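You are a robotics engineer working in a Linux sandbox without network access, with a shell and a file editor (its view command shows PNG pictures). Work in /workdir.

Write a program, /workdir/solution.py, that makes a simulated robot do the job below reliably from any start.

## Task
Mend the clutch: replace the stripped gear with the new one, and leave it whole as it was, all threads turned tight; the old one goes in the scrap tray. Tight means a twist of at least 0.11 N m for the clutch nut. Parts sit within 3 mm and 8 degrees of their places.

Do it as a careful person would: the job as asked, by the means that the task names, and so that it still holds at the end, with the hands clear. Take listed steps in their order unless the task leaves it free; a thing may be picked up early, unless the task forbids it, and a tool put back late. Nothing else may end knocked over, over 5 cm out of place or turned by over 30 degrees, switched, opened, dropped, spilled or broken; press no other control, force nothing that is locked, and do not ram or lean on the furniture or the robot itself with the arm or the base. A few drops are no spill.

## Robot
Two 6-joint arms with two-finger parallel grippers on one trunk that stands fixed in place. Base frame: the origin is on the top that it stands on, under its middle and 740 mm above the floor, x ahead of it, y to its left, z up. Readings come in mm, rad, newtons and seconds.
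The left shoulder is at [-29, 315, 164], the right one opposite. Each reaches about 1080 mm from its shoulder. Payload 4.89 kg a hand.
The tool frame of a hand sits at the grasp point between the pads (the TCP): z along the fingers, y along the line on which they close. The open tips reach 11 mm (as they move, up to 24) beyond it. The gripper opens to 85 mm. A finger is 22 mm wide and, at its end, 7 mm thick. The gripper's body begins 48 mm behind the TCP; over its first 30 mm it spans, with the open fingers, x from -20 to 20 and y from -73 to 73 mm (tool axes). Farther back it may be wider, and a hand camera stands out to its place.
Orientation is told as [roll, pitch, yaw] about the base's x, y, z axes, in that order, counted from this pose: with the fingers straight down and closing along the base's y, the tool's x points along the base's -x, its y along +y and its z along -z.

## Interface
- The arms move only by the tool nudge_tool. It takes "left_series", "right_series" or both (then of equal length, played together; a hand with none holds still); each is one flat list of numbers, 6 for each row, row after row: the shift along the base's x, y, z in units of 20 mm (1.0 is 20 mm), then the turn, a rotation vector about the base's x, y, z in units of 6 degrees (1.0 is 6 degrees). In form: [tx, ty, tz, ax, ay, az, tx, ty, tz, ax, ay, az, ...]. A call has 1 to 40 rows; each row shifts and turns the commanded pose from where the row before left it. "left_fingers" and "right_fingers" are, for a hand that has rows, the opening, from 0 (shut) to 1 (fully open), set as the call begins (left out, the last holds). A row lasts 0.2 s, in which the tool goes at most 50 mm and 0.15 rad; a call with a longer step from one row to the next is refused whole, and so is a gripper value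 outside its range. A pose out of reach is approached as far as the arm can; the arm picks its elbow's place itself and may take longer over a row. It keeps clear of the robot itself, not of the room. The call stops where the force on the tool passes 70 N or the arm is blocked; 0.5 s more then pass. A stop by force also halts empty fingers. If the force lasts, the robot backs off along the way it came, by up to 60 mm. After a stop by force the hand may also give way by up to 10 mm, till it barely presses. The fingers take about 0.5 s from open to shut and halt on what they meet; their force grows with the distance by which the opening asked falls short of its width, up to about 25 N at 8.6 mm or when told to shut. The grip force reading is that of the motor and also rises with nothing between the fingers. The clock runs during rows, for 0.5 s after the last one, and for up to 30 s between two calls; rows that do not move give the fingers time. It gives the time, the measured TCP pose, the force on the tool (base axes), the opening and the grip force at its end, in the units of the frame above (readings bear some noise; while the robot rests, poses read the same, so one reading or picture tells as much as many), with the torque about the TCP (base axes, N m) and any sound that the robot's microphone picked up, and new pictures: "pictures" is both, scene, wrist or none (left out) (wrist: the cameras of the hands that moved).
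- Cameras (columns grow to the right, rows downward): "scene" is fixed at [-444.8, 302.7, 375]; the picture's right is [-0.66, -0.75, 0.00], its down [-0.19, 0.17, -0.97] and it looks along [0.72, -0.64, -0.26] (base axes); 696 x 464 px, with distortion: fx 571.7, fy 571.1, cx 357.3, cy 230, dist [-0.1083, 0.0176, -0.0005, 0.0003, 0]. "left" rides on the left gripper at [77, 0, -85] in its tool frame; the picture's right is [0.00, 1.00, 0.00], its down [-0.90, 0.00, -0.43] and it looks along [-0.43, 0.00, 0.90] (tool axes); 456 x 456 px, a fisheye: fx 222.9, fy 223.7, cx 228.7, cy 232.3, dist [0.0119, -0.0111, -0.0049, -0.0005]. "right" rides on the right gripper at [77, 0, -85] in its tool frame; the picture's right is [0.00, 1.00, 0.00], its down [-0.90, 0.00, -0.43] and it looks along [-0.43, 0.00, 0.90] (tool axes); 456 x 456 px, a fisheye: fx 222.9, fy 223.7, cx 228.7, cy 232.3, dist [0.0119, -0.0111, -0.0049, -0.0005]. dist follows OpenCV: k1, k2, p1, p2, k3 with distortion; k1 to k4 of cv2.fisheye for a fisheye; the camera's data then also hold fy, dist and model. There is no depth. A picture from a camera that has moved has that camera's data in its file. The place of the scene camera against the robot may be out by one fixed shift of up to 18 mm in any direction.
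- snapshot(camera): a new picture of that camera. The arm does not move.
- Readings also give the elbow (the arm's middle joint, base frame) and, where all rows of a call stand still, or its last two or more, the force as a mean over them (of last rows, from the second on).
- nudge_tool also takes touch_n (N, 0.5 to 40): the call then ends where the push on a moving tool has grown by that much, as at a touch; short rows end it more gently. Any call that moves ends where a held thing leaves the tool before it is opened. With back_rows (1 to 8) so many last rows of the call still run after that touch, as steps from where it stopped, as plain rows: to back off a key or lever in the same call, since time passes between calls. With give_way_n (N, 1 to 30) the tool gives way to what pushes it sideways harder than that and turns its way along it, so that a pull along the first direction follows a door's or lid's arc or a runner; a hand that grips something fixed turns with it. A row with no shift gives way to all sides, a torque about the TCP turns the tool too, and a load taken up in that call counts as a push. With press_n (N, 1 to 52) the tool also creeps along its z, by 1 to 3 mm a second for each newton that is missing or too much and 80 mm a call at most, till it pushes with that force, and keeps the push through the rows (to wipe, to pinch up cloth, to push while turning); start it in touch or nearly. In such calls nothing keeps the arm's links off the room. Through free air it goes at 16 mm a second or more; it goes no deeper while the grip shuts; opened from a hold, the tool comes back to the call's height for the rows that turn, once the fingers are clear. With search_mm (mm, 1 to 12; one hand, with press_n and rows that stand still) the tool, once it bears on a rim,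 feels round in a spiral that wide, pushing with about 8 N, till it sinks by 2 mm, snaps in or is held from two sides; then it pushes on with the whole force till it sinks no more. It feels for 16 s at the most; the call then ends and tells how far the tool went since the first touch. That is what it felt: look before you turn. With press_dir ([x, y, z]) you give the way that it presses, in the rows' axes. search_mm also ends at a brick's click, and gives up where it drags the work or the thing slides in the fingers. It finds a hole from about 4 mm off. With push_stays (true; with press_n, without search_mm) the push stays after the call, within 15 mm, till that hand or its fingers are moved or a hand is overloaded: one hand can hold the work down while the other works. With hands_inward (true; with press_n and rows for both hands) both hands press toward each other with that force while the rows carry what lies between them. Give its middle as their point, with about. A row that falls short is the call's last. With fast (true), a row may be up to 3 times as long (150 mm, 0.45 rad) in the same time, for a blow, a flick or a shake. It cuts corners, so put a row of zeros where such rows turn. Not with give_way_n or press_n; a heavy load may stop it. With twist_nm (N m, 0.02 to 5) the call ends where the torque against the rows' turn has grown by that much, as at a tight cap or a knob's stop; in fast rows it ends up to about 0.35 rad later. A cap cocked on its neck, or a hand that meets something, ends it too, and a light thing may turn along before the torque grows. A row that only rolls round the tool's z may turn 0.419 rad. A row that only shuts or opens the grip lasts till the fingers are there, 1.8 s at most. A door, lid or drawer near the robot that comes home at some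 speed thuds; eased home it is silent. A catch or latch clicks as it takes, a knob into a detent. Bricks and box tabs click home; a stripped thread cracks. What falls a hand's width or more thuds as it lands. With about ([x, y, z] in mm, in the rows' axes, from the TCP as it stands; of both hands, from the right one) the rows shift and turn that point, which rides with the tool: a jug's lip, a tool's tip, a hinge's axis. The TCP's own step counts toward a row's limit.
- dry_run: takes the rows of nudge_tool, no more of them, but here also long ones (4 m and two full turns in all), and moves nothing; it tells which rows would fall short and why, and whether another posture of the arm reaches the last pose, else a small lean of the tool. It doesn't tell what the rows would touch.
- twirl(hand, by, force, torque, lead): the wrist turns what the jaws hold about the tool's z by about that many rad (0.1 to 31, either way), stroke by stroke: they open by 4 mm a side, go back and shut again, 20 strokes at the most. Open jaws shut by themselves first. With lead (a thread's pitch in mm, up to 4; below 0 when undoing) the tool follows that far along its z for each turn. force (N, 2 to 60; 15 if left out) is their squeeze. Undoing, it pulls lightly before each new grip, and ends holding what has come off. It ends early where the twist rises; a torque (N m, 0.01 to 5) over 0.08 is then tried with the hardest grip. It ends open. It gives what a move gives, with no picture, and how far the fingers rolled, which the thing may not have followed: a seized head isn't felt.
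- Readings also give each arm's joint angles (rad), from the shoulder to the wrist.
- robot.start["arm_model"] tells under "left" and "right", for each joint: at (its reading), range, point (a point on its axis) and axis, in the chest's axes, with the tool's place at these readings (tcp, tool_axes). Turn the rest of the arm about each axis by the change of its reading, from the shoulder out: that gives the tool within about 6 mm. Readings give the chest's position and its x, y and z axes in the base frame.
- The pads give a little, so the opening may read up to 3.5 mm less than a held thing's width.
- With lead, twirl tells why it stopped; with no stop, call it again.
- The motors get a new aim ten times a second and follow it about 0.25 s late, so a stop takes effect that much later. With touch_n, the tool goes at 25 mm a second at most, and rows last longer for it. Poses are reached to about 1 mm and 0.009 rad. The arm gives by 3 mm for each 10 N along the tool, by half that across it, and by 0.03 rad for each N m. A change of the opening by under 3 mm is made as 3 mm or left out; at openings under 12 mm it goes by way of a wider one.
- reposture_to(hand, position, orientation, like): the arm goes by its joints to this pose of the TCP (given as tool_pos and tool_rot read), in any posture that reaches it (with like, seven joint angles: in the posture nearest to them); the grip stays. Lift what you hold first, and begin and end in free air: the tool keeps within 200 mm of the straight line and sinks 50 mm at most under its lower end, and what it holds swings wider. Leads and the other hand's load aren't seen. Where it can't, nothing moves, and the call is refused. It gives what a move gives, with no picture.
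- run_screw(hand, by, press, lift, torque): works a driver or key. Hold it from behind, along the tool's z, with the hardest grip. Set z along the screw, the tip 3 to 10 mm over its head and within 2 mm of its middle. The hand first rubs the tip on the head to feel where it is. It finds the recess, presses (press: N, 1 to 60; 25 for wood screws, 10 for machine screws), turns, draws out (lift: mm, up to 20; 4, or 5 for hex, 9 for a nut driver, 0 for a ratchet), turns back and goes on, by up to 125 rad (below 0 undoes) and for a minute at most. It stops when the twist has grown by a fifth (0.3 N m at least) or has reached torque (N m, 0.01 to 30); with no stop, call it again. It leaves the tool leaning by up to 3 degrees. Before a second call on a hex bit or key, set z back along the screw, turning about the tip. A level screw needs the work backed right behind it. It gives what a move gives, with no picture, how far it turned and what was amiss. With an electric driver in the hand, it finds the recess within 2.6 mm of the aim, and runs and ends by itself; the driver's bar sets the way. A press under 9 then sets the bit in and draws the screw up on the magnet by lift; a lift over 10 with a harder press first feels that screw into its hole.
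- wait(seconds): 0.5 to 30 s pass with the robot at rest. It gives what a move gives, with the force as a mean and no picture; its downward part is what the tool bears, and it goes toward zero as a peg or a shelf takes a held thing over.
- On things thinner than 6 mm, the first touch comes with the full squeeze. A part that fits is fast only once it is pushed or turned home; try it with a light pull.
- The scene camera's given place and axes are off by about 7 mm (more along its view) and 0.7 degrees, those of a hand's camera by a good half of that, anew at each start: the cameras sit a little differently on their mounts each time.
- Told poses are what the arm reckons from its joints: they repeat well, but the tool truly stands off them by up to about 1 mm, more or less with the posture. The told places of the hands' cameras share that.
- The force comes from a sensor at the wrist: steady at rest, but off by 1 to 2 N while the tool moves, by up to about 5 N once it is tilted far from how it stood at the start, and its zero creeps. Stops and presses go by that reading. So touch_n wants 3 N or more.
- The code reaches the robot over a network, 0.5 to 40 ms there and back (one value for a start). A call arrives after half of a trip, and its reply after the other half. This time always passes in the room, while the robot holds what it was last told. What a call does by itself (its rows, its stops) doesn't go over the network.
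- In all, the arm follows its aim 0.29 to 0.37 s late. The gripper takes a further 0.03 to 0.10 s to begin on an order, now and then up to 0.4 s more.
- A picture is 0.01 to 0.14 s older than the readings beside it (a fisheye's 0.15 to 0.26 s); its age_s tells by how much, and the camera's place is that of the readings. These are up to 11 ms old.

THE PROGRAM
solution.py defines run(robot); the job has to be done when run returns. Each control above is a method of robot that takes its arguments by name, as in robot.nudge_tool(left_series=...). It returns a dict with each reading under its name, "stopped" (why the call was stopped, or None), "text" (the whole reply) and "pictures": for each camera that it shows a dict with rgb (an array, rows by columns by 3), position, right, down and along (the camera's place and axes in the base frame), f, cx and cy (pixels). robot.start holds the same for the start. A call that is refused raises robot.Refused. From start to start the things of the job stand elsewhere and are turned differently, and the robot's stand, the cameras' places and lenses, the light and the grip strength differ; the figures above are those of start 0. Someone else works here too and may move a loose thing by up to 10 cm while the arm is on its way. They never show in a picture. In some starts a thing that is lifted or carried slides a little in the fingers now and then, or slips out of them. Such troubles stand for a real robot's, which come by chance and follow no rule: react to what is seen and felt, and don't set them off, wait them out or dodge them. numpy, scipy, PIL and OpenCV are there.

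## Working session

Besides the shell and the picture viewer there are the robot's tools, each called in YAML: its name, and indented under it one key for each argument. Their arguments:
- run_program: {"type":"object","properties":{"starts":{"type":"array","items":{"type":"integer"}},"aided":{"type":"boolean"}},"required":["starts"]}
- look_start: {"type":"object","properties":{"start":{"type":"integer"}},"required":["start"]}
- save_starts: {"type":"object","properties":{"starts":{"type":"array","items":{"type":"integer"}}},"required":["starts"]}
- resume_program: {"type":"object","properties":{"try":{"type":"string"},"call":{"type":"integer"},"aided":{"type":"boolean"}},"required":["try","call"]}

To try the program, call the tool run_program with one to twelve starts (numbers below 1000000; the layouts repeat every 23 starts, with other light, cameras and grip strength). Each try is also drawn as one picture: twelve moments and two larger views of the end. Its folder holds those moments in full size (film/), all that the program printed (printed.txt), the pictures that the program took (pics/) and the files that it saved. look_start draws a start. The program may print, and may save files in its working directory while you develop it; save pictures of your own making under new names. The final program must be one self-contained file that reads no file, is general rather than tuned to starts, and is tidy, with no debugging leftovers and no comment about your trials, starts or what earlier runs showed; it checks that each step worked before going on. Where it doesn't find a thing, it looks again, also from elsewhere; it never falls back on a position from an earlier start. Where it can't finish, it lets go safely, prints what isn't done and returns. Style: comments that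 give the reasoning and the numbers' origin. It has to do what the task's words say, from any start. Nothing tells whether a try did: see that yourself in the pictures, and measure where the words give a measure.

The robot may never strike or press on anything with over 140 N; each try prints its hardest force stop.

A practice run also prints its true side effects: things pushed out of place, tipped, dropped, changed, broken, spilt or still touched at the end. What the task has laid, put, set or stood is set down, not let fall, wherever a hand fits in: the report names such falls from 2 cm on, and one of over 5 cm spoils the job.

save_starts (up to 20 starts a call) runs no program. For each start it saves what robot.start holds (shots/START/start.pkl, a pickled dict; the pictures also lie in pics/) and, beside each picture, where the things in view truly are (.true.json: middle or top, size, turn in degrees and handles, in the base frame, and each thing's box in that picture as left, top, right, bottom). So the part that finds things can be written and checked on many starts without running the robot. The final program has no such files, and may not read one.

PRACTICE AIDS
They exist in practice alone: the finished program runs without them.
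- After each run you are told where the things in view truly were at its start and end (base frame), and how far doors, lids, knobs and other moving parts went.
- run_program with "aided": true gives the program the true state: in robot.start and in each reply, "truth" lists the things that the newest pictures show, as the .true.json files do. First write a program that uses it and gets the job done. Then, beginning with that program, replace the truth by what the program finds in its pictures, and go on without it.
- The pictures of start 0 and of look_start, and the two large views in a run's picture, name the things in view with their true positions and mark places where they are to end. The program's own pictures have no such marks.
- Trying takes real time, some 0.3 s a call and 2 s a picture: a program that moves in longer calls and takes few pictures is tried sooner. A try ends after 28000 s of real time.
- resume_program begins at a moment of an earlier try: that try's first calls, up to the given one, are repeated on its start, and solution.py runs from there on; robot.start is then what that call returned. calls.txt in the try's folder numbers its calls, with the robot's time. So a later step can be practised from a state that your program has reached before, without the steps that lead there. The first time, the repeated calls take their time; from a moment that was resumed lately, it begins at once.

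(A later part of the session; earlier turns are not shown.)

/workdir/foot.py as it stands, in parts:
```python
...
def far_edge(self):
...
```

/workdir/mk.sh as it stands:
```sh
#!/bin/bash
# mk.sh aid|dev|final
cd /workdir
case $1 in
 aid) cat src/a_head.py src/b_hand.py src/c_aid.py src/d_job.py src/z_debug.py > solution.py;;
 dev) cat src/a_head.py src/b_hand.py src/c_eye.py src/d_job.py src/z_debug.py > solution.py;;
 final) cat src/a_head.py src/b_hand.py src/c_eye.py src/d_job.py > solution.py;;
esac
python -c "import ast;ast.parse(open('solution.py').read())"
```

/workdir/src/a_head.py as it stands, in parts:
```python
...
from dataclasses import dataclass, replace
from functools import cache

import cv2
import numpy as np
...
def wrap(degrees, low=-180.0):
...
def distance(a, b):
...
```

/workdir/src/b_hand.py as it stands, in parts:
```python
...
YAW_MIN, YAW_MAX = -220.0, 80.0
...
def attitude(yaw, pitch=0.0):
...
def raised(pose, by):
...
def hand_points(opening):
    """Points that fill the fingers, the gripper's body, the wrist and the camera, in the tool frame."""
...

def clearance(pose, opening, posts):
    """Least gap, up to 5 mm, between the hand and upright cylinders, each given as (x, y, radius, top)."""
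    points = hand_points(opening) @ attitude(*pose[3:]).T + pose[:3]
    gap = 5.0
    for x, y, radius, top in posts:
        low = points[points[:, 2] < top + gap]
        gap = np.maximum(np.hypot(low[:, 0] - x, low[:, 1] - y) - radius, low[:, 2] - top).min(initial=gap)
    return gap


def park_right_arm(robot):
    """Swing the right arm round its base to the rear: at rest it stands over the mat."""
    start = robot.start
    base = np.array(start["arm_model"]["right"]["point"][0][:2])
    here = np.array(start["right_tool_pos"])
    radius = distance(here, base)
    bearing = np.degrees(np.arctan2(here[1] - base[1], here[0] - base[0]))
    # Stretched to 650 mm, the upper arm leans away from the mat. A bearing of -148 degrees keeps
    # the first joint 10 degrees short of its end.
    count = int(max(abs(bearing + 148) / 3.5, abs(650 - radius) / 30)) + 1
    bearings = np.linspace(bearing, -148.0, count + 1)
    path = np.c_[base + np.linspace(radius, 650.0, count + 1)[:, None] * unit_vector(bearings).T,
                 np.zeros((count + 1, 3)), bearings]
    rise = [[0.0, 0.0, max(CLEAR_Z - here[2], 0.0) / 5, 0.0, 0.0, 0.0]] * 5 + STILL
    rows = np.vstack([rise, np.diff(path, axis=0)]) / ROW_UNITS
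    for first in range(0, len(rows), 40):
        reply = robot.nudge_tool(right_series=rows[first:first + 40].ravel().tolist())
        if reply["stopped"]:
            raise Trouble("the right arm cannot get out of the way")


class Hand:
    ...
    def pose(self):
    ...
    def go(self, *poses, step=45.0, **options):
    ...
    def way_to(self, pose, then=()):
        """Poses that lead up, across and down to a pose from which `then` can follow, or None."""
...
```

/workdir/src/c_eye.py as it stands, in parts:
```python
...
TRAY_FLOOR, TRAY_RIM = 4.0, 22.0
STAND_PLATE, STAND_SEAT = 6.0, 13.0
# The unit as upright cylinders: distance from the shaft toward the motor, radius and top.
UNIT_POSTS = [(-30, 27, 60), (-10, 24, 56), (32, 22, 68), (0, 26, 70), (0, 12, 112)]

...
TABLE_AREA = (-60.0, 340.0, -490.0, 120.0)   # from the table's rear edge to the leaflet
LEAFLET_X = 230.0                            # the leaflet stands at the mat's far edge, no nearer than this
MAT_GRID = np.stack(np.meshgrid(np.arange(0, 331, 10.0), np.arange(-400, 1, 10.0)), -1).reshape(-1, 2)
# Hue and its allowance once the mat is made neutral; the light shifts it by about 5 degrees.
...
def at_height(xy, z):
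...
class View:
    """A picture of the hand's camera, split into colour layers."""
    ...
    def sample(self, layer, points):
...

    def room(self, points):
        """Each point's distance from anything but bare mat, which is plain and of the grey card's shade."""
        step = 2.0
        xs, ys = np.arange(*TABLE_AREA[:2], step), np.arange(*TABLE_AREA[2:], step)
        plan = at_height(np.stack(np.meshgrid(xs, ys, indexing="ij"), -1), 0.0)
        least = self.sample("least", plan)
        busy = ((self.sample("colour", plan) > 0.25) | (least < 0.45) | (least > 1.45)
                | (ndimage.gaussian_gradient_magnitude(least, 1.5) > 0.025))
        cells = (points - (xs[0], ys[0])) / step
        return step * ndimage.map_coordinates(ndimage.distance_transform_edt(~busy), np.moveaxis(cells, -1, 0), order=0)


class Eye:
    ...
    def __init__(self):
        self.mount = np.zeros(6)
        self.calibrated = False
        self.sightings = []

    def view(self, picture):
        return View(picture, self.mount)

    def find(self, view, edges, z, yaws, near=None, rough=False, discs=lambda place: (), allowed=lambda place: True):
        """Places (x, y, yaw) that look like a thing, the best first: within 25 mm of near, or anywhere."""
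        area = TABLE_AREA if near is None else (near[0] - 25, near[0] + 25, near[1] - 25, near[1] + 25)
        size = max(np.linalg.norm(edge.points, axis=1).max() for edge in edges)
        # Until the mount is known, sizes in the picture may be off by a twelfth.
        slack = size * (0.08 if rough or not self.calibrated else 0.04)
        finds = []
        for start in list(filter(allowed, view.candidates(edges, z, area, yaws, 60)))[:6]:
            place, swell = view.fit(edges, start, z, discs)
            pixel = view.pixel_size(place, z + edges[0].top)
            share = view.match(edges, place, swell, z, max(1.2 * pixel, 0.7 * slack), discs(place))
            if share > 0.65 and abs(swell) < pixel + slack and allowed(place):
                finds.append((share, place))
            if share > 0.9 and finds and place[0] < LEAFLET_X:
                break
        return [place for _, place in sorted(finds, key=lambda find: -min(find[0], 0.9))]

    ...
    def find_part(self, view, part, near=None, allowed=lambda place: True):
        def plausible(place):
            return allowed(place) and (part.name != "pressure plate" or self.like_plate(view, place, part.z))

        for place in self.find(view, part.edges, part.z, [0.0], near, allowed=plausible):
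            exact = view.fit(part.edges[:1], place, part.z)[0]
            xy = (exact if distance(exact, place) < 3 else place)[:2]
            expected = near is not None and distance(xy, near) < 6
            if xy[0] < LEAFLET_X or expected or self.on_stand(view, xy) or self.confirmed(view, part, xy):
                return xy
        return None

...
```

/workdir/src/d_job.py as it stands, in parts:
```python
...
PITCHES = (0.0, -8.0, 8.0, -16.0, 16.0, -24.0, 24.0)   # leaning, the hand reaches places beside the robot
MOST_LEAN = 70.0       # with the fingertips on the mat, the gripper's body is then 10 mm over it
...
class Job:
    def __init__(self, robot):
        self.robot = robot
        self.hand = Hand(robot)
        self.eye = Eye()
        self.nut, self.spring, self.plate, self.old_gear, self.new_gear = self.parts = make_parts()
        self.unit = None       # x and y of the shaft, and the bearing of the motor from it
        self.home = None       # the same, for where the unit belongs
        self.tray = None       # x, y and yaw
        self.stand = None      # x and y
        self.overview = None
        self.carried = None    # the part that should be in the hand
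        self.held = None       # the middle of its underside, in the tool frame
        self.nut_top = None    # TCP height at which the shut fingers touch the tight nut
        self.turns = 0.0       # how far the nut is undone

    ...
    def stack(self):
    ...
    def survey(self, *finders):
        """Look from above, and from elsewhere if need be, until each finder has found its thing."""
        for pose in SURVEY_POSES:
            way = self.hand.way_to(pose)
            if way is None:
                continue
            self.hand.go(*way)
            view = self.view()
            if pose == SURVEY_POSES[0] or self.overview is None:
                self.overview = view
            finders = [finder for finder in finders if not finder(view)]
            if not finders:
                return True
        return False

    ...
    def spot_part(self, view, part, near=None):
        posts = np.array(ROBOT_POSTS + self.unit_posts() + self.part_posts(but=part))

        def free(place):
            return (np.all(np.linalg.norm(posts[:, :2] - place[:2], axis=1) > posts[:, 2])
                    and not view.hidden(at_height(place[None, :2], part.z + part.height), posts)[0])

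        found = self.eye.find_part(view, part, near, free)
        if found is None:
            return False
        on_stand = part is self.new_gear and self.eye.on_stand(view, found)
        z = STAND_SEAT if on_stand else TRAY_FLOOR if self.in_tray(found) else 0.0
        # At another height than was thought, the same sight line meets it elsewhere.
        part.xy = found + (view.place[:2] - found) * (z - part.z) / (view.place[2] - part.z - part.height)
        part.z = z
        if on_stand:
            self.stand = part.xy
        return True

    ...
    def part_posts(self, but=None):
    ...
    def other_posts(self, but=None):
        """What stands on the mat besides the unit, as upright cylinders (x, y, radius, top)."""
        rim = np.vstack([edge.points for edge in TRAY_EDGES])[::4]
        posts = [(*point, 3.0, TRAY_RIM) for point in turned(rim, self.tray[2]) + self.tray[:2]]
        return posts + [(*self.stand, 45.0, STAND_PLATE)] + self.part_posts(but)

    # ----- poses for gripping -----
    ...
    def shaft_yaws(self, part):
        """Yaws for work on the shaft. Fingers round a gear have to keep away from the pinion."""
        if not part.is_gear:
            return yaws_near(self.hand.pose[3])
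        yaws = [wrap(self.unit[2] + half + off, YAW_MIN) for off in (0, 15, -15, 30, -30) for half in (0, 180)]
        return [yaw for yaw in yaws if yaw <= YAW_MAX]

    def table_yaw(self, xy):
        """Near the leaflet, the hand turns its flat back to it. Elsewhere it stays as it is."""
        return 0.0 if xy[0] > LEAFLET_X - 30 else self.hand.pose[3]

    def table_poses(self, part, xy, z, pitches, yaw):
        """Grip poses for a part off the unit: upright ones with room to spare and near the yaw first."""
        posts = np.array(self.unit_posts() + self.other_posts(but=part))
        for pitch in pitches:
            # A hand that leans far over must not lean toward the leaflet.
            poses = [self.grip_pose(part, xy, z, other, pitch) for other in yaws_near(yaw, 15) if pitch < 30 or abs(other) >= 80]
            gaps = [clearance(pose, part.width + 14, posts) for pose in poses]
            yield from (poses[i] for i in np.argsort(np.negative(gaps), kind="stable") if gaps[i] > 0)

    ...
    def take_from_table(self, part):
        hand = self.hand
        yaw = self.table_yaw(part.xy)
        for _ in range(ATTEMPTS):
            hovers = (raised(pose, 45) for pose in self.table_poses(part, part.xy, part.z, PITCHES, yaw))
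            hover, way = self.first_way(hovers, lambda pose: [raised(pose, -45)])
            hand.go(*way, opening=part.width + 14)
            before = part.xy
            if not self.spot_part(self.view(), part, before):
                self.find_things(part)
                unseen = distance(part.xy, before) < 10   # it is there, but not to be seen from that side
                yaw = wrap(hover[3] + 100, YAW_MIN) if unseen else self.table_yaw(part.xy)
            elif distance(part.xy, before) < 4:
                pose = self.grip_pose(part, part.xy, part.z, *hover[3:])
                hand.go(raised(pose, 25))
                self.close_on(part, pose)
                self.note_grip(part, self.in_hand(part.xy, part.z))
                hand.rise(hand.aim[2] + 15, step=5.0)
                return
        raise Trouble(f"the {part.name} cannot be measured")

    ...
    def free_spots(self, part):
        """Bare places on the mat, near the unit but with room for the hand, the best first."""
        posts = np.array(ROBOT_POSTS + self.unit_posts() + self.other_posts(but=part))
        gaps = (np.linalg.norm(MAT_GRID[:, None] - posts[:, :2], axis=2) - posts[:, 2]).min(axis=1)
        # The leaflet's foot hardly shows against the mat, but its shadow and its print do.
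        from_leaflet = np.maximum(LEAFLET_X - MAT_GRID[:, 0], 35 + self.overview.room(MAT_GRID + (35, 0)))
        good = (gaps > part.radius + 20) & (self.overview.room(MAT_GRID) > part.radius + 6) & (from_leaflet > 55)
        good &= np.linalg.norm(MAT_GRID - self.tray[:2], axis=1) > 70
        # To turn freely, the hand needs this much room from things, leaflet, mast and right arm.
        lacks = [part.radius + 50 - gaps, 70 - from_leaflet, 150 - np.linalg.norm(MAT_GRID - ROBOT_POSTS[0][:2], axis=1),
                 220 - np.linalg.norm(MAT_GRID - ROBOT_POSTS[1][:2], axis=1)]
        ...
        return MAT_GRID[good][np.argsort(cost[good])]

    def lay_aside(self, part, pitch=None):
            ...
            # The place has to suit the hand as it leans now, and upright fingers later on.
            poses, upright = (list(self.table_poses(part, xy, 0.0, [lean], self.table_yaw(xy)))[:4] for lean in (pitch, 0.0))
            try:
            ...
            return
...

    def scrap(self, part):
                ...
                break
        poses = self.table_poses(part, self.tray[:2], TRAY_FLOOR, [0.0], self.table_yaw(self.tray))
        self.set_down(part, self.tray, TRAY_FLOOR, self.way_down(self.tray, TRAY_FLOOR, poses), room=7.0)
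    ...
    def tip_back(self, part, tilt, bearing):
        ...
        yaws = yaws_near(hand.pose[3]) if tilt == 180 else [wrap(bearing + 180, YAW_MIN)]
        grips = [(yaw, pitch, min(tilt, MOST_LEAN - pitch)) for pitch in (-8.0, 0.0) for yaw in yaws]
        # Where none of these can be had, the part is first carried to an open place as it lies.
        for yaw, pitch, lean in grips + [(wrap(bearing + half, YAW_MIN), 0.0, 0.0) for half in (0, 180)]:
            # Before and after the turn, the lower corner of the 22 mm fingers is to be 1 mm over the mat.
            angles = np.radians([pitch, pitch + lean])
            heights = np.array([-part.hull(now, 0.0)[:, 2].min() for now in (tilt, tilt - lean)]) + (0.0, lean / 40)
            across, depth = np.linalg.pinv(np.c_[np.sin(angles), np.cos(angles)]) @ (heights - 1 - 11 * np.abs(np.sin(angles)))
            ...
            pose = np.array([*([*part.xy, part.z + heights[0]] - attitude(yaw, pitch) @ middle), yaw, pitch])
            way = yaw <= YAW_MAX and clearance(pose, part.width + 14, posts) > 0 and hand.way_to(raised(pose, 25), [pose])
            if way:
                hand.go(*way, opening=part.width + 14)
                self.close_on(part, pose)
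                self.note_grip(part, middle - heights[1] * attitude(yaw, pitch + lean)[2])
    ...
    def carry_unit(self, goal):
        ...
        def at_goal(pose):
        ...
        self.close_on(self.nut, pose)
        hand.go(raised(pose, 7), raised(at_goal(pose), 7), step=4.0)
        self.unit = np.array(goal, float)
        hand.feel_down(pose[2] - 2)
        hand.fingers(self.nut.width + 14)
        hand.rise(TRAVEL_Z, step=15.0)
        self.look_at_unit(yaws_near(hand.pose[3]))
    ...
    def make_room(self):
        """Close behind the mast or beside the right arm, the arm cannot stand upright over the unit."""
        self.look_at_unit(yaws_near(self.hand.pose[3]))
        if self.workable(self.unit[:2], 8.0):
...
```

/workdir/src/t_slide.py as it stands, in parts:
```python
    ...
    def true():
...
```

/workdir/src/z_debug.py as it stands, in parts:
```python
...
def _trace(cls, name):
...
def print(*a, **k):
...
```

```bash
cd /workdir && cat src/z_debug.py src/t_tip.py src/t_mount.py foot.py data.py vis.py mv.sh; ls runs
```

```text
# ---- development only ----
import sys, time
_play = Hand.play
_seen = {}
LOG = open('log.txt', 'w')
def _dbg_play(self, rows, opening=None, picture=False, **o):
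    f = sys._getframe(1); names = []
    while f and len(names) < 4:
        names.append(f.f_code.co_name); f = f.f_back
    try:
        return _play(self, rows, opening, picture, **o)
    finally:
        l = self.reply
        extra = [x for x in l['text'].split('\n') if not x.startswith(('time_s', 'left_', 'right_', 'chest', 'left joints', 'right joints'))]
        print(l['time_s'], '<'.join(names), len(rows), opening, o or '', 'pos', l['left_tool_pos'], 'aim', np.round(self.pose, 1).tolist(), 'F', np.round(self.force, 1).tolist(), 'Tz', self.twist, 'w', self.width, l['left_grasp_force'], [x[:110] for x in extra] or '', file=LOG)
        for t in l.get('truth', []):
            if 'centre' not in t or 'plug' in t['name']: continue
            c = np.array(t['centre']); rel = self.axes.T @ (c - self.position)
            old = _seen.get(t['name'])
            if old is not None:
                still = np.linalg.norm(c - old[0]) < 2.6 and abs(t['tilt'] - old[2]) < 3 and (t['name'] not in ('drive unit', 'leaflet') or abs(wrap(t['yaw'] - old[3])) < 3)
                rides = np.linalg.norm(rel - old[1]) < 1.8 and abs(t['tilt'] - old[2]) < 3 and t['name'] != 'drive unit'
                if not still and not rides:
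                    print('      MOVED', t['name'], old[0].tolist(), '->', c.tolist(), 'rel', np.round(old[1], 1).tolist(), '->', np.round(rel, 1).tolist(), 'tilt', old[2], t['tilt'], 'yaw', old[3], t['yaw'], file=LOG)
            _seen[t['name']] = (c, rel, t['tilt'], t['yaw'])
        LOG.flush()
Hand.play = _dbg_play
import pickle
_n = [0]
_view = Job.view
def _dbg_view(self):
    w = _view(self); h = self.hand; _n[0] += 1
    f = sys._getframe(1)
    who = f.f_back.f_code.co_name if f.f_code.co_name == 'look_at' else f.f_code.co_name
    pickle.dump(dict(pic=w.picture, p=h.position, R=h.axes, width=h.width, held=h.held_width, who=who, t=h.reply['time_s'], mount=self.eye.mount,
                     truth={t['name']: t for t in h.reply.get('truth', []) if 'centre' in t}), open(f'view{_n[0]:03d}.pkl', 'wb'))
    print('   view', _n[0], who, file=LOG)
    return w
Job.view = _dbg_view
def _trace(cls, name):
    fn = getattr(cls, name)
    def wrapped(self, *a, **k):
        r = fn(self, *a, **k)
        names = [x.name for x in a if isinstance(x, Part)]
        print('   =', name, *names, None if r is None else np.round(r, 2).tolist(), *([np.round(self.mount, 1).tolist()] if name == 'calibrate' else []), file=LOG)
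        return r
    setattr(cls, name, wrapped)
for _k in ('find_unit', 'find_tray', 'find_part', 'held_shift', 'calibrate'): _trace(Eye, _k)
for _k in ('touch_nut', 'twist_nut'): _trace(Job, _k)
_posture = Job.posture
def _dbg_posture(self, part):
    r = _posture(self, part); print('   = posture', part.name, np.round(part.xy, 1), np.round(r), str(getattr(Eye, 'debug', '')).replace('np.float64', ''), file=LOG); return r
Job.posture = _dbg_posture
_print = print
def print(*a, **k):
    _print(*a, **k)
    if 'file' not in k: _print('PRINT', *a, file=LOG); LOG.flush()
_run = run
def run(robot):
    t0 = time.time()
    _run(robot)
    print('real', round(time.time() - t0), {k: (v[0].tolist(), v[2], v[3]) for k, v in _seen.items() if k in ('drive unit', 'clutch nut')})

def truth(job, name):
    t = [t for t in job.hand.reply.get('truth', []) if t['name'] == name]
    return (t[0]['centre'], t[0]['tilt']) if t else None
def run(robot):
    job = Job(robot)
    job.eye.mount, job.eye.calibrated = np.array(MOUNT), True
    job.stand = np.array([34., -288.]); job.new_gear.on_shaft = True; job.old_gear.on_shaft = False; job.old_gear.xy = np.array([152., -26.]); job.old_gear.z = 4.
    job.nut.on_shaft = False
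    job.hand.rise(TRAVEL_Z)
    job.find_things(job.nut)
    try:
        TEST(job)
    except Trouble as e:
        print('TROUBLE', e)
def TEST(job):
    nut, spring = job.nut, job.spring
    def lay(part):
        job.locate(part); t, b = job.posture(part)
        if t == 0: job.tip_back(part, 180, 0)
    def flip(part):
        job.locate(part); t, b = job.posture(part)
        if t == 90: job.tip_back(part, 90, b + 180)
    def up(part):
        job.locate(part); job.stand_up(part)
    job.persist(job.take_off, spring)
    for k in range(3):
        job.persist(lay, spring); print('spring laid', truth(job, 'clutch spring'))
        job.persist(up, spring); print('spring up', truth(job, 'clutch spring'))
    job.persist(lay, nut); print('nut laid', truth(job, 'clutch nut'))
    job.persist(flip, nut); print('nut flipped', truth(job, 'clutch nut'))
    job.persist(up, nut); print('nut up', truth(job, 'clutch nut'))
MOUNT = [0.917, 1.138, 3.043, 0.289, -0.312, -0.449]
from vis import *
M=pickle.load(open('mounts2.pkl','rb'))
def far_edge(self):
    ys=np.arange(-380,1,5.0); xs=np.arange(200,345,2.0); best=None
    slopes=np.arange(-0.2,0.201,0.01)
    line=np.stack(np.broadcast_arrays(xs[:,None,None]+slopes[:,None]*(ys+190),ys),-1)
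    rise=np.clip(self.sample('least',at_height(line+(5,0),0.))-self.sample('least',at_height(line-(5,0),0.)),-0.2,0.2).mean(-1)
    i,j=np.unravel_index(rise.argmax(),rise.shape); return xs[i],slopes[j],rise[i,j]
for v in list(views('runs/021_*'))+list(views('runs/024_*')):
    if v['who'] in('survey',) and v['p'][2]>320 and 'leaflet' in v['truth'] and (v['f'].endswith('009.pkl') or v['f'].endswith('017.pkl') and 'start1/' in v['f']) or (v['run'] in M and v['f'].endswith('001.pkl')):
        w=View(v['pic'],M.get(v['run'],v.get('mount'))); x,s,r=far_edge(w)
        t=v['truth']['leaflet']; n=unit_vector(t['yaw']+90); f=np.array(t['centre'][:2])-96.5*n; d=unit_vector(t['yaw'])
        tx=lambda y:f[0]+(y-f[1])*d[0]/d[1]
        ya,yb=max(f[1]-210,-400),min(f[1]+210,0)
        print(v['run'][5:],round(r,2),'found',[round(x+s*(y+190)) for y in (ya,yb)],'true',[round(tx(y)) for y in (ya,yb)])
import pickle,glob,numpy as np
def views(pat='runs/02[01]_*'):
    for d in sorted(glob.glob(pat)):
        for f in sorted(glob.glob(d+'/view*.pkl')):
            v=pickle.load(open(f,'rb')); v['f']=f; v['run']=d; yield v
src=open('/workdir/src/a_head.py').read()+open('/workdir/src/b_hand.py').read()+open('/workdir/src/c_eye.py').read()
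exec(src)
from data import *
import collections
def true_unit(v):
    t=v['truth'].get('drive unit')
    return None if t is None else np.array([*(np.array(t['centre'][:2]) + 2 * unit_vector(t['yaw'])), t['yaw']])
def stack_of(v,parts):
    u=true_unit(v); out=[]
    for p in parts:
        t=v['truth'].get(p.name)
        if u is not None and t and distance(t['centre'],u)<4 and 55<t['centre'][2]<110: out.append(p)
    return out
def draw(view,tr,place,sc=4,half=80,c=None,text=''):
    px=view.project(view.place+tr.rays@view.axes); mp=view.project(at_height(turned(tr.points,place[2])+place[:2],tr.heights))
    c=(mp.max(0)+mp.min(0))/2 if c is None else c
    c=np.round(c)
    im=cv2.getRectSubPix(view.picture['rgb'],(2*half+1,2*half+1),tuple(c))[:,:,::-1]
    im=cv2.resize(im,None,fx=sc,fy=sc,interpolation=cv2.INTER_CUBIC)
    for q,col in((mp,(255,0,255)),(px[tr.clear],(0,255,255))):
        for a in q: cv2.circle(im,tuple(np.round(((a-c+half+.5)*sc-.5)*16).astype(int)),16,col,-1,cv2.LINE_AA,4)
    cv2.putText(im,text,(3,12),0,.4,(0,255,255),1)
    return im
def sheet(ims,cols,out='v/s1.png'):
    ims=list(ims)
    while len(ims)%cols: ims.append(ims[0]*0)
    cv2.imwrite(out,np.vstack([np.hstack(ims[i:i+cols]) for i in range(0,len(ims),cols)]))
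#!/bin/bash
for d in "$@"; do echo "== $d"; awk '/MOVED|PRINT/{ if ($0 ~ /PRINT (real|The clutch is)/) next; if (prev ~ /run_nut|press_on_nut|twist_nut|tighten_nut<p|loosen_nut<p/ && $0 ~ /MOVED/) next; if (shown!=NRp) {split(prev,a," "); print "  @" NRp, a[1], a[2]; shown=NRp}; gsub(/\.0/,""); print substr($0,1,170); next} !/^   (=|view)/{prev=$0; NRp=NR}' $d/log.txt | head -${N:-14}; done
003_start0
004_start0
005_start0
006_start0
007_start0
008_start0
009_start0
010_start0
011_start0
012_start0
013_start0
014_start0
015_start0
016_start0
017_start0
018_start0
019_start12
020_start1
021_start28
021_start29
021_start30
021_start33
021_start39
021_start40
021_start45
021_start46
022_start8
023_start0
023_start1
023_start30
023_start39
023_start40
023_start8
024_start0
024_start1
024_start10
024_start11
024_start13
024_start2
024_start3
024_start4
024_start5
024_start6
024_start7
024_start9
025_start10
026_start10
027_start10
028_start10
029_start10
```

View /workdir/start0/pics/000_scene.png

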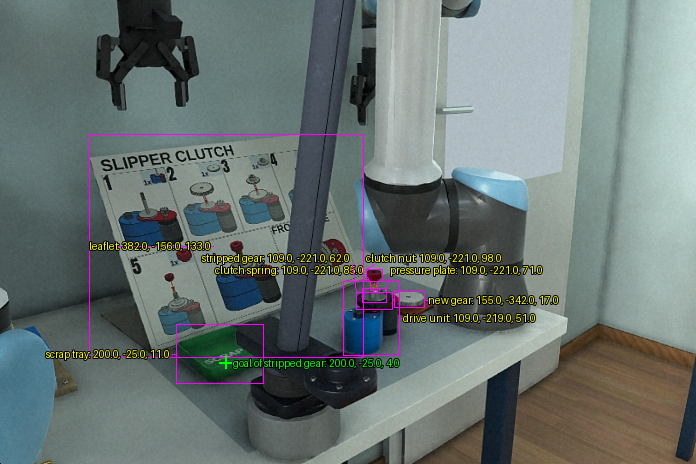

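```bash
cd /workdir && ls runs/024_start1 runs/024_start1/film | head -120; cat runs/024_start1/printed.txt; ls shots; python - <<'E'
import json,glob,numpy as np
for s in sorted(glob.glob('shots/*'),key=lambda s:int(s.split('/')[1])):
    T={}
    for f in glob.glob(s+'/pics/*.true.json'):
        d=json.load(open(f))
        for t in (d if isinstance(d,list) else d.get('things',d.get('truth'))):
            T[t['name']]=t
    def g(n):
        t=T.get(n)
        return None if not t else (np.round(t['centre'][:2]).astype(int).tolist(),round(t['yaw']))
    print(s.split('/')[1],*[ (n[:5],g(n)) for n in ('drive unit','new gear','scrap tray','leaflet')])
print(T.keys()); print(T['leaflet'])
E
```

```text
runs/024_start1:
calls.txt
film
film.png
log.txt
pics
printed.txt
solution.py
view001.pkl
view002.pkl
view003.pkl
view004.pkl
view005.pkl
view006.pkl
view007.pkl
view008.pkl
view009.pkl
view010.pkl
view011.pkl
view012.pkl
view013.pkl
view014.pkl
view015.pkl
view016.pkl
view017.pkl
view018.pkl
view019.pkl
view020.pkl
view021.pkl
view022.pkl
view023.pkl
view024.pkl
view025.pkl
view026.pkl
view027.pkl
view028.pkl
view029.pkl
view030.pkl
view031.pkl
view032.pkl
view033.pkl
view034.pkl
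view035.pkl
view036.pkl
view037.pkl
view038.pkl
view039.pkl
view040.pkl
view041.pkl
view042.pkl
view043.pkl
view044.pkl

runs/024_start1/film:
00_0s.png
01_27s.png
02_52s.png
03_87s.png
04_114s.png
05_148s.png
06_191s.png
07_236s.png
08_297s.png
09_396s.png
10_492s.png
11_602s.png
the views of the drive unit do not agree; trying again
The clutch is mended.
real 395 {'drive unit': ([138.0, -205.0, 51.0], 0, -93.0), 'clutch nut': ([138.0, -207.0, 98.0], 0, -24.0)}
0
1
10
11
12
13
14
15
16
17
18
19
2
20
21
22
23
24
25
3
4
5
6
7
8
9
0 ('drive', ([109, -219], -76)) ('new g', ([155, -342], -84)) ('scrap', ([200, -25], -90)) ('leafl', ([382, -156], -87))
1 ('drive', ([136, -205], -86)) ('new g', ([161, -327], -110)) ('scrap', ([150, -25], -90)) ('leafl', ([329, -108], -82))
2 ('drive', ([127, -161], -94)) ('new g', ([163, -313], -127)) ('scrap', ([200, -25], -90)) ('leafl', ([377, -142], -89))Traceback (most recent call last):
  File "<stdin>", line 11, in <module>
  File "<stdin>", line 10, in g
KeyError: 'centre'
```

```bash
cd /workdir && python - <<'E'
import json,glob,numpy as np
for s in sorted(glob.glob('shots/*'),key=lambda s:int(s.split('/')[1])):
    T={}
    for f in glob.glob(s+'/pics/*.true.json'):
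        d=json.load(open(f))
        for t in (d if isinstance(d,list) else d.get('things',d.get('truth'))):
            if 'centre' in t: T[t['name']]=t
    def g(n):
        t=T.get(n)
        return None if not t else (np.round(t['centre'][:2]).astype(int).tolist(),round(t['yaw']))
    t=T['leaflet']; n=np.array([np.cos(np.radians(t['yaw']+90)),np.sin(np.radians(t['yaw']+90))]); f=np.array(t['centre'][:2])-96.5*n
    print(s.split('/')[1],*[ (n[:5],g(n)) for n in ('drive unit','new gear','scrap tray','leaflet')],'foot',np.round(f))
print(T.keys()); print(T['leaflet'])
E
python foot.py
```

```text
0 ('drive', ([109, -219], -76)) ('new g', ([155, -342], -84)) ('scrap', ([200, -25], -90)) ('leafl', ([382, -156], -87)) foot [ 286. -161.]
1 ('drive', ([136, -205], -86)) ('new g', ([161, -327], -110)) ('scrap', ([150, -25], -90)) ('leafl', ([329, -108], -82)) foot [ 233. -121.]
2 ('drive', ([127, -161], -94)) ('new g', ([163, -313], -127)) ('scrap', ([200, -25], -90)) ('leafl', ([377, -142], -89)) foot [ 281. -144.]
3 ('drive', ([201, -177], -53)) ('new g', ([150, -312], -90)) ('scrap', None) ('leafl', ([376, -154], -89)) foot [ 280. -156.]
4 ('drive', ([252, -166], -66)) ('new g', ([229, -344], -69)) ('scrap', None) ('leafl', ([419, -182], -91)) foot [ 323. -180.]
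5 ('drive', ([80, -130], -100)) ('new g', ([131, -280], -69)) ('scrap', ([205, -142], 103)) ('leafl', ([416, -260], -90)) foot [ 320. -260.]
6 ('drive', ([58, -182], -126)) ('new g', ([192, -312], -103)) ('scrap', ([200, -25], -90)) ('leafl', ([395, -129], -99)) foot [ 300. -114.]
7 ('drive', ([184, -173], -165)) ('new g', ([98, -297], -75)) ('scrap', ([200, -25], -90)) ('leafl', ([387, -241], -96)) foot [ 291. -231.]
8 ('drive', ([5, -154], -70)) ('new g', ([30, -270], -101)) ('scrap', ([205, -205], -158)) ('leafl', ([379, -240], -90)) foot [ 282. -240.]
9 ('drive', ([138, -167], -27)) ('new g', ([150, -300], -74)) ('scrap', ([150, -25], -90)) ('leafl', ([352, -238], -86)) foot [ 256. -245.]
10 ('drive', ([162, -200], -85)) ('new g', ([34, -288], -60)) ('scrap', ([150, -25], -90)) ('leafl', ([375, -140], -84)) foot [ 279. -150.]
11 ('drive', ([213, -169], -135)) ('new g', ([162, -318], -122)) ('scrap', ([200, -25], -90)) ('leafl', ([405, -135], -92)) foot [ 309. -132.]
12 ('drive', ([60, -130], -74)) ('new g', ([253, -245], -124)) ('scrap', ([238, -102], 98)) ('leafl', ([429, -190], -90)) foot [ 332. -190.]
13 ('drive', ([216, -163], -64)) ('new g', ([232, -366], -82)) ('scrap', ([200, -25], -90)) ('leafl', ([393, -149], -93)) foot [ 297. -144.]
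14 ('drive', ([266, -194], -116)) ('new g', ([173, -331], -101)) ('scrap', ([200, -25], -90)) ('leafl', ([431, -164], -90)) foot [ 334. -164.]
15 ('drive', ([266, -177], -74)) ('new g', ([255, -300], -86)) ('scrap', None) ('leafl', ([430, -186], -90)) foot [ 334. -186.]
16 ('drive', ([83, -141], -101)) ('new g', ([216, -352], -113)) ('scrap', ([205, -220], 57)) ('leafl', ([407, -196], -93)) foot [ 311. -191.]
17 ('drive', ([289, -310], -88)) ('new g', ([151, -313], -100)) ('scrap', None) ('leafl', ([429, -190], -90)) foot [ 332. -190.]
18 ('drive', ([103, -195], -42)) ('new g', ([146, -307], -83)) ('scrap', ([200, -25], -90)) ('leafl', ([398, -162], -89)) foot [ 302. -164.]
19 ('drive', ([71, -187], -77)) ('new g', ([198, -332], -64)) ('scrap', ([200, -25], -90)) ('leafl', ([406, -81], -85)) foot [310. -89.]
20 ('drive', ([262, -116], -120)) ('new g', ([199, -336], -127)) ('scrap', None) ('leafl', ([429, -190], -90)) foot [ 332. -190.]
21 ('drive', ([243, -163], -65)) ('new g', ([257, -293], -64)) ('scrap', None) ('leafl', ([420, -178], -92)) foot [ 324. -175.]
22 ('drive', ([62, -178], -40)) ('new g', ([208, -378], -107)) ('scrap', ([219, -136], 174)) ('leafl', ([425, -229], -88)) foot [ 329. -232.]
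23 ('drive', ([109, -219], -76)) ('new g', ([155, -342], -84)) ('scrap', ([200, -25], -90)) ('leafl', ([382, -156], -87)) foot [ 286. -161.]
24 ('drive', ([136, -205], -86)) ('new g', ([161, -327], -110)) ('scrap', ([150, -25], -90)) ('leafl', ([329, -108], -82)) foot [ 233. -121.]
25 ('drive', ([127, -161], -94)) ('new g', ([163, -313], -127)) ('scrap', None) ('leafl', ([377, -142], -89)) foot [ 281. -144.]
dict_keys(['drive unit', 'new gear', 'pressure plate', 'clutch spring', 'clutch nut', 'stripped gear', 'leaflet'])
{'name': 'leaflet', 'centre': [377.0, -142.0, 133.0], 'size': [420.0, 193.0, 265.0], 'yaw': -89.0, 'tilt': 0, 'foot_top_z': [0.0, 265.0], 'box': [12, 91, 382, 196]}
021_start28 0.16 found [326, 326] true [320, 320]
021_start29 0.17 found [269, 320] true [266, 318]
021_start30 0.18 found [287, 317] true [285, 311]
021_start33 0.19 found [305, 265] true [301, 263]
021_start39 0.2 found [295, 323] true [300, 321]
021_start40 0.17 found [342, 338] true [332, 332]
021_start45 0.17 found [334, 323] true [334, 321]
021_start46 0.2 found [299, 280] true [297, 277]
024_start0 0.2 found [297, 275] true [297, 277]
024_start1 0.16 found [266, 219] true [263, 216]
024_start1 0.16 found [268, 212] true [263, 216]
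024_start10 0.19 found [248, 248] true [301, 263]
024_start11 0.2 found [300, 314] true [301, 313]
024_start13 0.19 found [293, 300] true [286, 304]
024_start2 0.19 found [287, 276] true [284, 278]
024_start3 0.18 found [289, 274] true [283, 277]
024_start4 0.2 found [322, 326] true [319, 326]
024_start5 0.17 found [316, 326] true [320, 320]
024_start6 0.17 found [267, 322] true [266, 318]
024_start7 0.19 found [273, 315] true [273, 313]
024_start9 0.19 found [271, 245] true [267, 241]
```

```bash
cd /workdir && cp -r src src_bak1 && python - <<'E'
import re
def sub(f,a,b,n=1):
    s=open(f).read(); assert s.count(a)>=1,(f,a); assert n!=1 or s.count(a)==1,(f,a,s.count(a)); open(f,'w').write(s.replace(a,b))
H,E,J='src/b_hand.py','src/c_eye.py','src/d_job.py'
s=open(H).read(); a=s.index('def clearance(pose'); b=s.index('def park_right_arm')
open(H,'w').write(s[:a]+s[b:])
sub(E,'''LEAFLET_X = 230.0                            # the leaflet stands at the mat's far edge, no nearer than this
''','')
sub(E,'''    def room(self, points):''','''    def far_edge(self):
        """The line x = offset + slope * y along which the mat gives way to the lighter leaflet or table."""
        xs, slopes, ys = np.arange(170, 345, 2.0), np.arange(-0.24, 0.241, 0.01), np.arange(-380, 1, 5.0)
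        lines = np.stack(np.broadcast_arrays(xs[:, None, None] + slopes[:, None] * (ys - ys.mean()), ys), -1)
        near, far = (self.sample("least", at_height(lines + (aside, 0), 0.0)) for aside in (-5, 5))
        # The clip keeps short, strong edges, such as the tray's, from outweighing a long one.
        scores = np.clip(far - near, -0.2, 0.2).mean(axis=-1)
        i, j = np.unravel_index(scores.argmax(), scores.shape)
        return xs[i] - slopes[j] * ys.mean(), slopes[j]

    def room(self, points):''')
sub(E,'''        self.sightings = []

    def view(self, picture):
        return View(picture, self.mount)
''','''        self.far_edge = None
        self.sightings = []

    def view(self, picture):
        return View(picture, self.mount)

    def before_leaflet(self, xy, z=0.0):
        """How far points lie before the leaflet. It leans back by 36 degrees, and is taken to have no ends."""
        offset, slope = self.far_edge
        return offset + slope * xy[..., 1] + 0.72 * z - xy[..., 0]
''')
sub(E,"finds and place[0] < LEAFLET_X:","finds and self.before_leaflet(place) > 0:")
sub(E,"if xy[0] < LEAFLET_X or expected","if self.before_leaflet(xy) > 0 or expected")
sub(J,'''                self.overview = view
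''','''                self.overview, self.eye.far_edge = view, view.far_edge()
''')
sub(J,'''        self.stand = None      # x and y
''','''        self.stand = []        # the new gear's stand, as upright cylinders
''')
sub(J,'''            self.stand = part.xy
''','''            self.stand = [(*part.xy, radius, top) for radius, top in STAND_POSTS]
''')
sub(J,'''        return posts + [(*self.stand, 45.0, STAND_PLATE)] + self.part_posts(but)
''','''        return posts + self.stand + self.part_posts(but)

    def clearance(self, pose, opening, posts):
        """Least gap, up to 5 mm, between the hand and the leaflet or upright cylinders."""
        points = hand_points(opening) @ attitude(*pose[3:]).T + pose[:3]
        # The leaflet's place is known to 10 mm only, so from 10 mm behind to 10 mm before it count as 0 to 5.
        gap = min(5.0, 2.5 + self.eye.before_leaflet(points, points[:, 2]).min() / 4)
        for x, y, radius, top in posts:
            low = points[points[:, 2] < top + gap]
            gap = np.maximum(np.hypot(low[:, 0] - x, low[:, 1] - y) - radius, low[:, 2] - top).min(initial=gap)
        return gap
''')
sub(E,'''STAND_PLATE, STAND_SEAT = 6.0, 13.0
''','''STAND_PLATE, STAND_SEAT = 6.0, 13.0
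STAND_POSTS = [(45, STAND_PLATE), (12, 20)]   # radius and top of its plate and of its peg
''')
sub(J,'''    def table_yaw(self, xy):
        """Near the leaflet, the hand turns its flat back to it. Elsewhere it stays as it is."""
        return 0.0 if xy[0] > LEAFLET_X - 30 else self.hand.pose[3]

''','')
sub(J,"gaps = [clearance(pose,","gaps = [self.clearance(pose,")
sub(J,"yaw = self.table_yaw(part.xy)\n        for","yaw = hand.pose[3]\n        for")
sub(J,'''                unseen = distance(part.xy, before) < 10   # it is there, but not to be seen from that side
                yaw = wrap(hover[3] + 100, YAW_MIN) if unseen else self.table_yaw(part.xy)
''','''                if distance(part.xy, before) < 10:   # it is there, but not to be seen from that side
                    yaw = wrap(hover[3] + 100, YAW_MIN)
''')
sub(J,'''        # The leaflet's foot hardly shows against the mat, but its shadow and its print do.
        from_leaflet = np.maximum(LEAFLET_X - MAT_GRID[:, 0], 35 + self.overview.room(MAT_GRID + (35, 0)))
''','''        from_leaflet = self.eye.before_leaflet(MAT_GRID)
''')
sub(J,"self.table_yaw(xy)))","self.hand.pose[3]))")
sub(J,"self.table_yaw(self.tray))","self.hand.pose[3])")
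sub(J,'''        grips = [(yaw, pitch, min(tilt, MOST_LEAN - pitch)) for pitch in (-8.0, 0.0) for yaw in yaws]
        # Where none of these can be had, the part is first carried to an open place as it lies.
        for yaw, pitch, lean in grips + [(wrap(bearing + half, YAW_MIN), 0.0, 0.0) for half in (0, 180)]:
''','''        grips = [(yaw, pitch, min(tilt, MOST_LEAN - pitch)) for pitch in (-8.0, 0.0) for yaw in yaws]
        # Where none of these can be had, the part is first carried to an open place as it lies.
        grips += [(wrap(bearing + half + off, YAW_MIN), pitch, 0.0)
                  for pitch in PITCHES[:3] for off in (0, 20, -20) for half in (0, 180)]
        for (yaw, pitch, lean), room in product(grips, (14, 7)):
''')
sub(J,'''            way = yaw <= YAW_MAX and clearance(pose, part.width + 14, posts) > 0 and hand.way_to(raised(pose, 25), [pose])
            if way:
                hand.go(*way, opening=part.width + 14)
''','''            fits = yaw <= YAW_MAX and self.clearance(pose, part.width + room, posts) > 0
            way = fits and hand.way_to(raised(pose, 25), [pose])
            if way:
                hand.go(*way, opening=part.width + room)
''')
sub('src/a_head.py','from functools import cache\n','from functools import cache\nfrom itertools import product\n')
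sub(J,'''        hand.go(raised(pose, 7), raised(at_goal(pose), 7), step=4.0)
        self.unit = np.array(goal, float)
''','''        try:
            hand.go(raised(pose, 7), raised(at_goal(pose), 7), step=4.0)
        finally:   # should it slip out, the move ends there
            self.unit = self.unit + [*(hand.position - pose[:3])[:2], hand.pose[3] - pose[3]]
''')
sub('src/z_debug.py',"for _k in ('touch_nut'","_trace(View, 'far_edge')\nfor _k in ('touch_nut'")
E
grep -n "LEAFLET_X\|table_yaw\|self.stand\b" src/*.py; sed -i 's/^def far_edge(self):/def far_edge0(self):/; s/x,s,r=far_edge(w)/o,s=w.far_edge(); x=o-190*s; r=0/' foot.py; python foot.py
```

```text
src/d_job.py:35:        self.stand = []        # the new gear's stand, as upright cylinders
src/d_job.py:113:            self.stand = [(*part.xy, radius, top) for radius, top in STAND_POSTS]
src/d_job.py:161:        return posts + self.stand + self.part_posts(but)
021_start28 0 found [326, 326] true [320, 320]
021_start29 0 found [269, 320] true [266, 318]
021_start30 0 found [287, 317] true [285, 311]
021_start33 0 found [305, 265] true [301, 263]
021_start39 0 found [295, 323] true [300, 321]
021_start40 0 found [342, 338] true [332, 332]
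021_start45 0 found [334, 323] true [334, 321]
021_start46 0 found [299, 281] true [297, 277]
024_start0 0 found [297, 275] true [297, 277]
024_start1 0 found [266, 219] true [263, 216]
024_start1 0 found [268, 212] true [263, 216]
024_start10 0 found [248, 248] true [301, 263]
024_start11 0 found [300, 314] true [301, 313]
024_start13 0 found [293, 300] true [286, 304]
024_start2 0 found [287, 276] true [284, 278]
024_start3 0 found [289, 274] true [283, 277]
024_start4 0 found [322, 326] true [319, 326]
024_start5 0 found [316, 326] true [320, 320]
024_start6 0 found [267, 322] true [266, 318]
024_start7 0 found [273, 315] true [273, 313]
024_start9 0 found [271, 245] true [267, 241]
```

```bash
cd /workdir && python - <<'E'
def sub(f,a,b,n=1):
    s=open(f).read(); assert s.count(a)>=1,(f,a); assert n!=1 or s.count(a)==1,(f,a,s.count(a)); open(f,'w').write(s.replace(a,b))
H,E,J='src/b_hand.py','src/c_eye.py','src/d_job.py'
sub(J,'''        # The leaflet's place is known to 10 mm only, so from 10 mm behind to 10 mm before it count as 0 to 5.
        gap = min(5.0, 2.5 + self.eye.before_leaflet(points, points[:, 2]).min() / 4)
''','''        # A part that lies on the leaflet's line shows that the leaflet is farther back there. Its
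        # place is known to 10 mm only, so from 10 mm behind to 10 mm before it count as 0 to 5.
        farther = max(15 - self.eye.before_leaflet(pose), 0.0)
        gap = min(5.0, 2.5 + (self.eye.before_leaflet(points, points[:, 2]).min() + farther) / 4)
''')
E
./mk.sh dev
```

```text
(no output)
```

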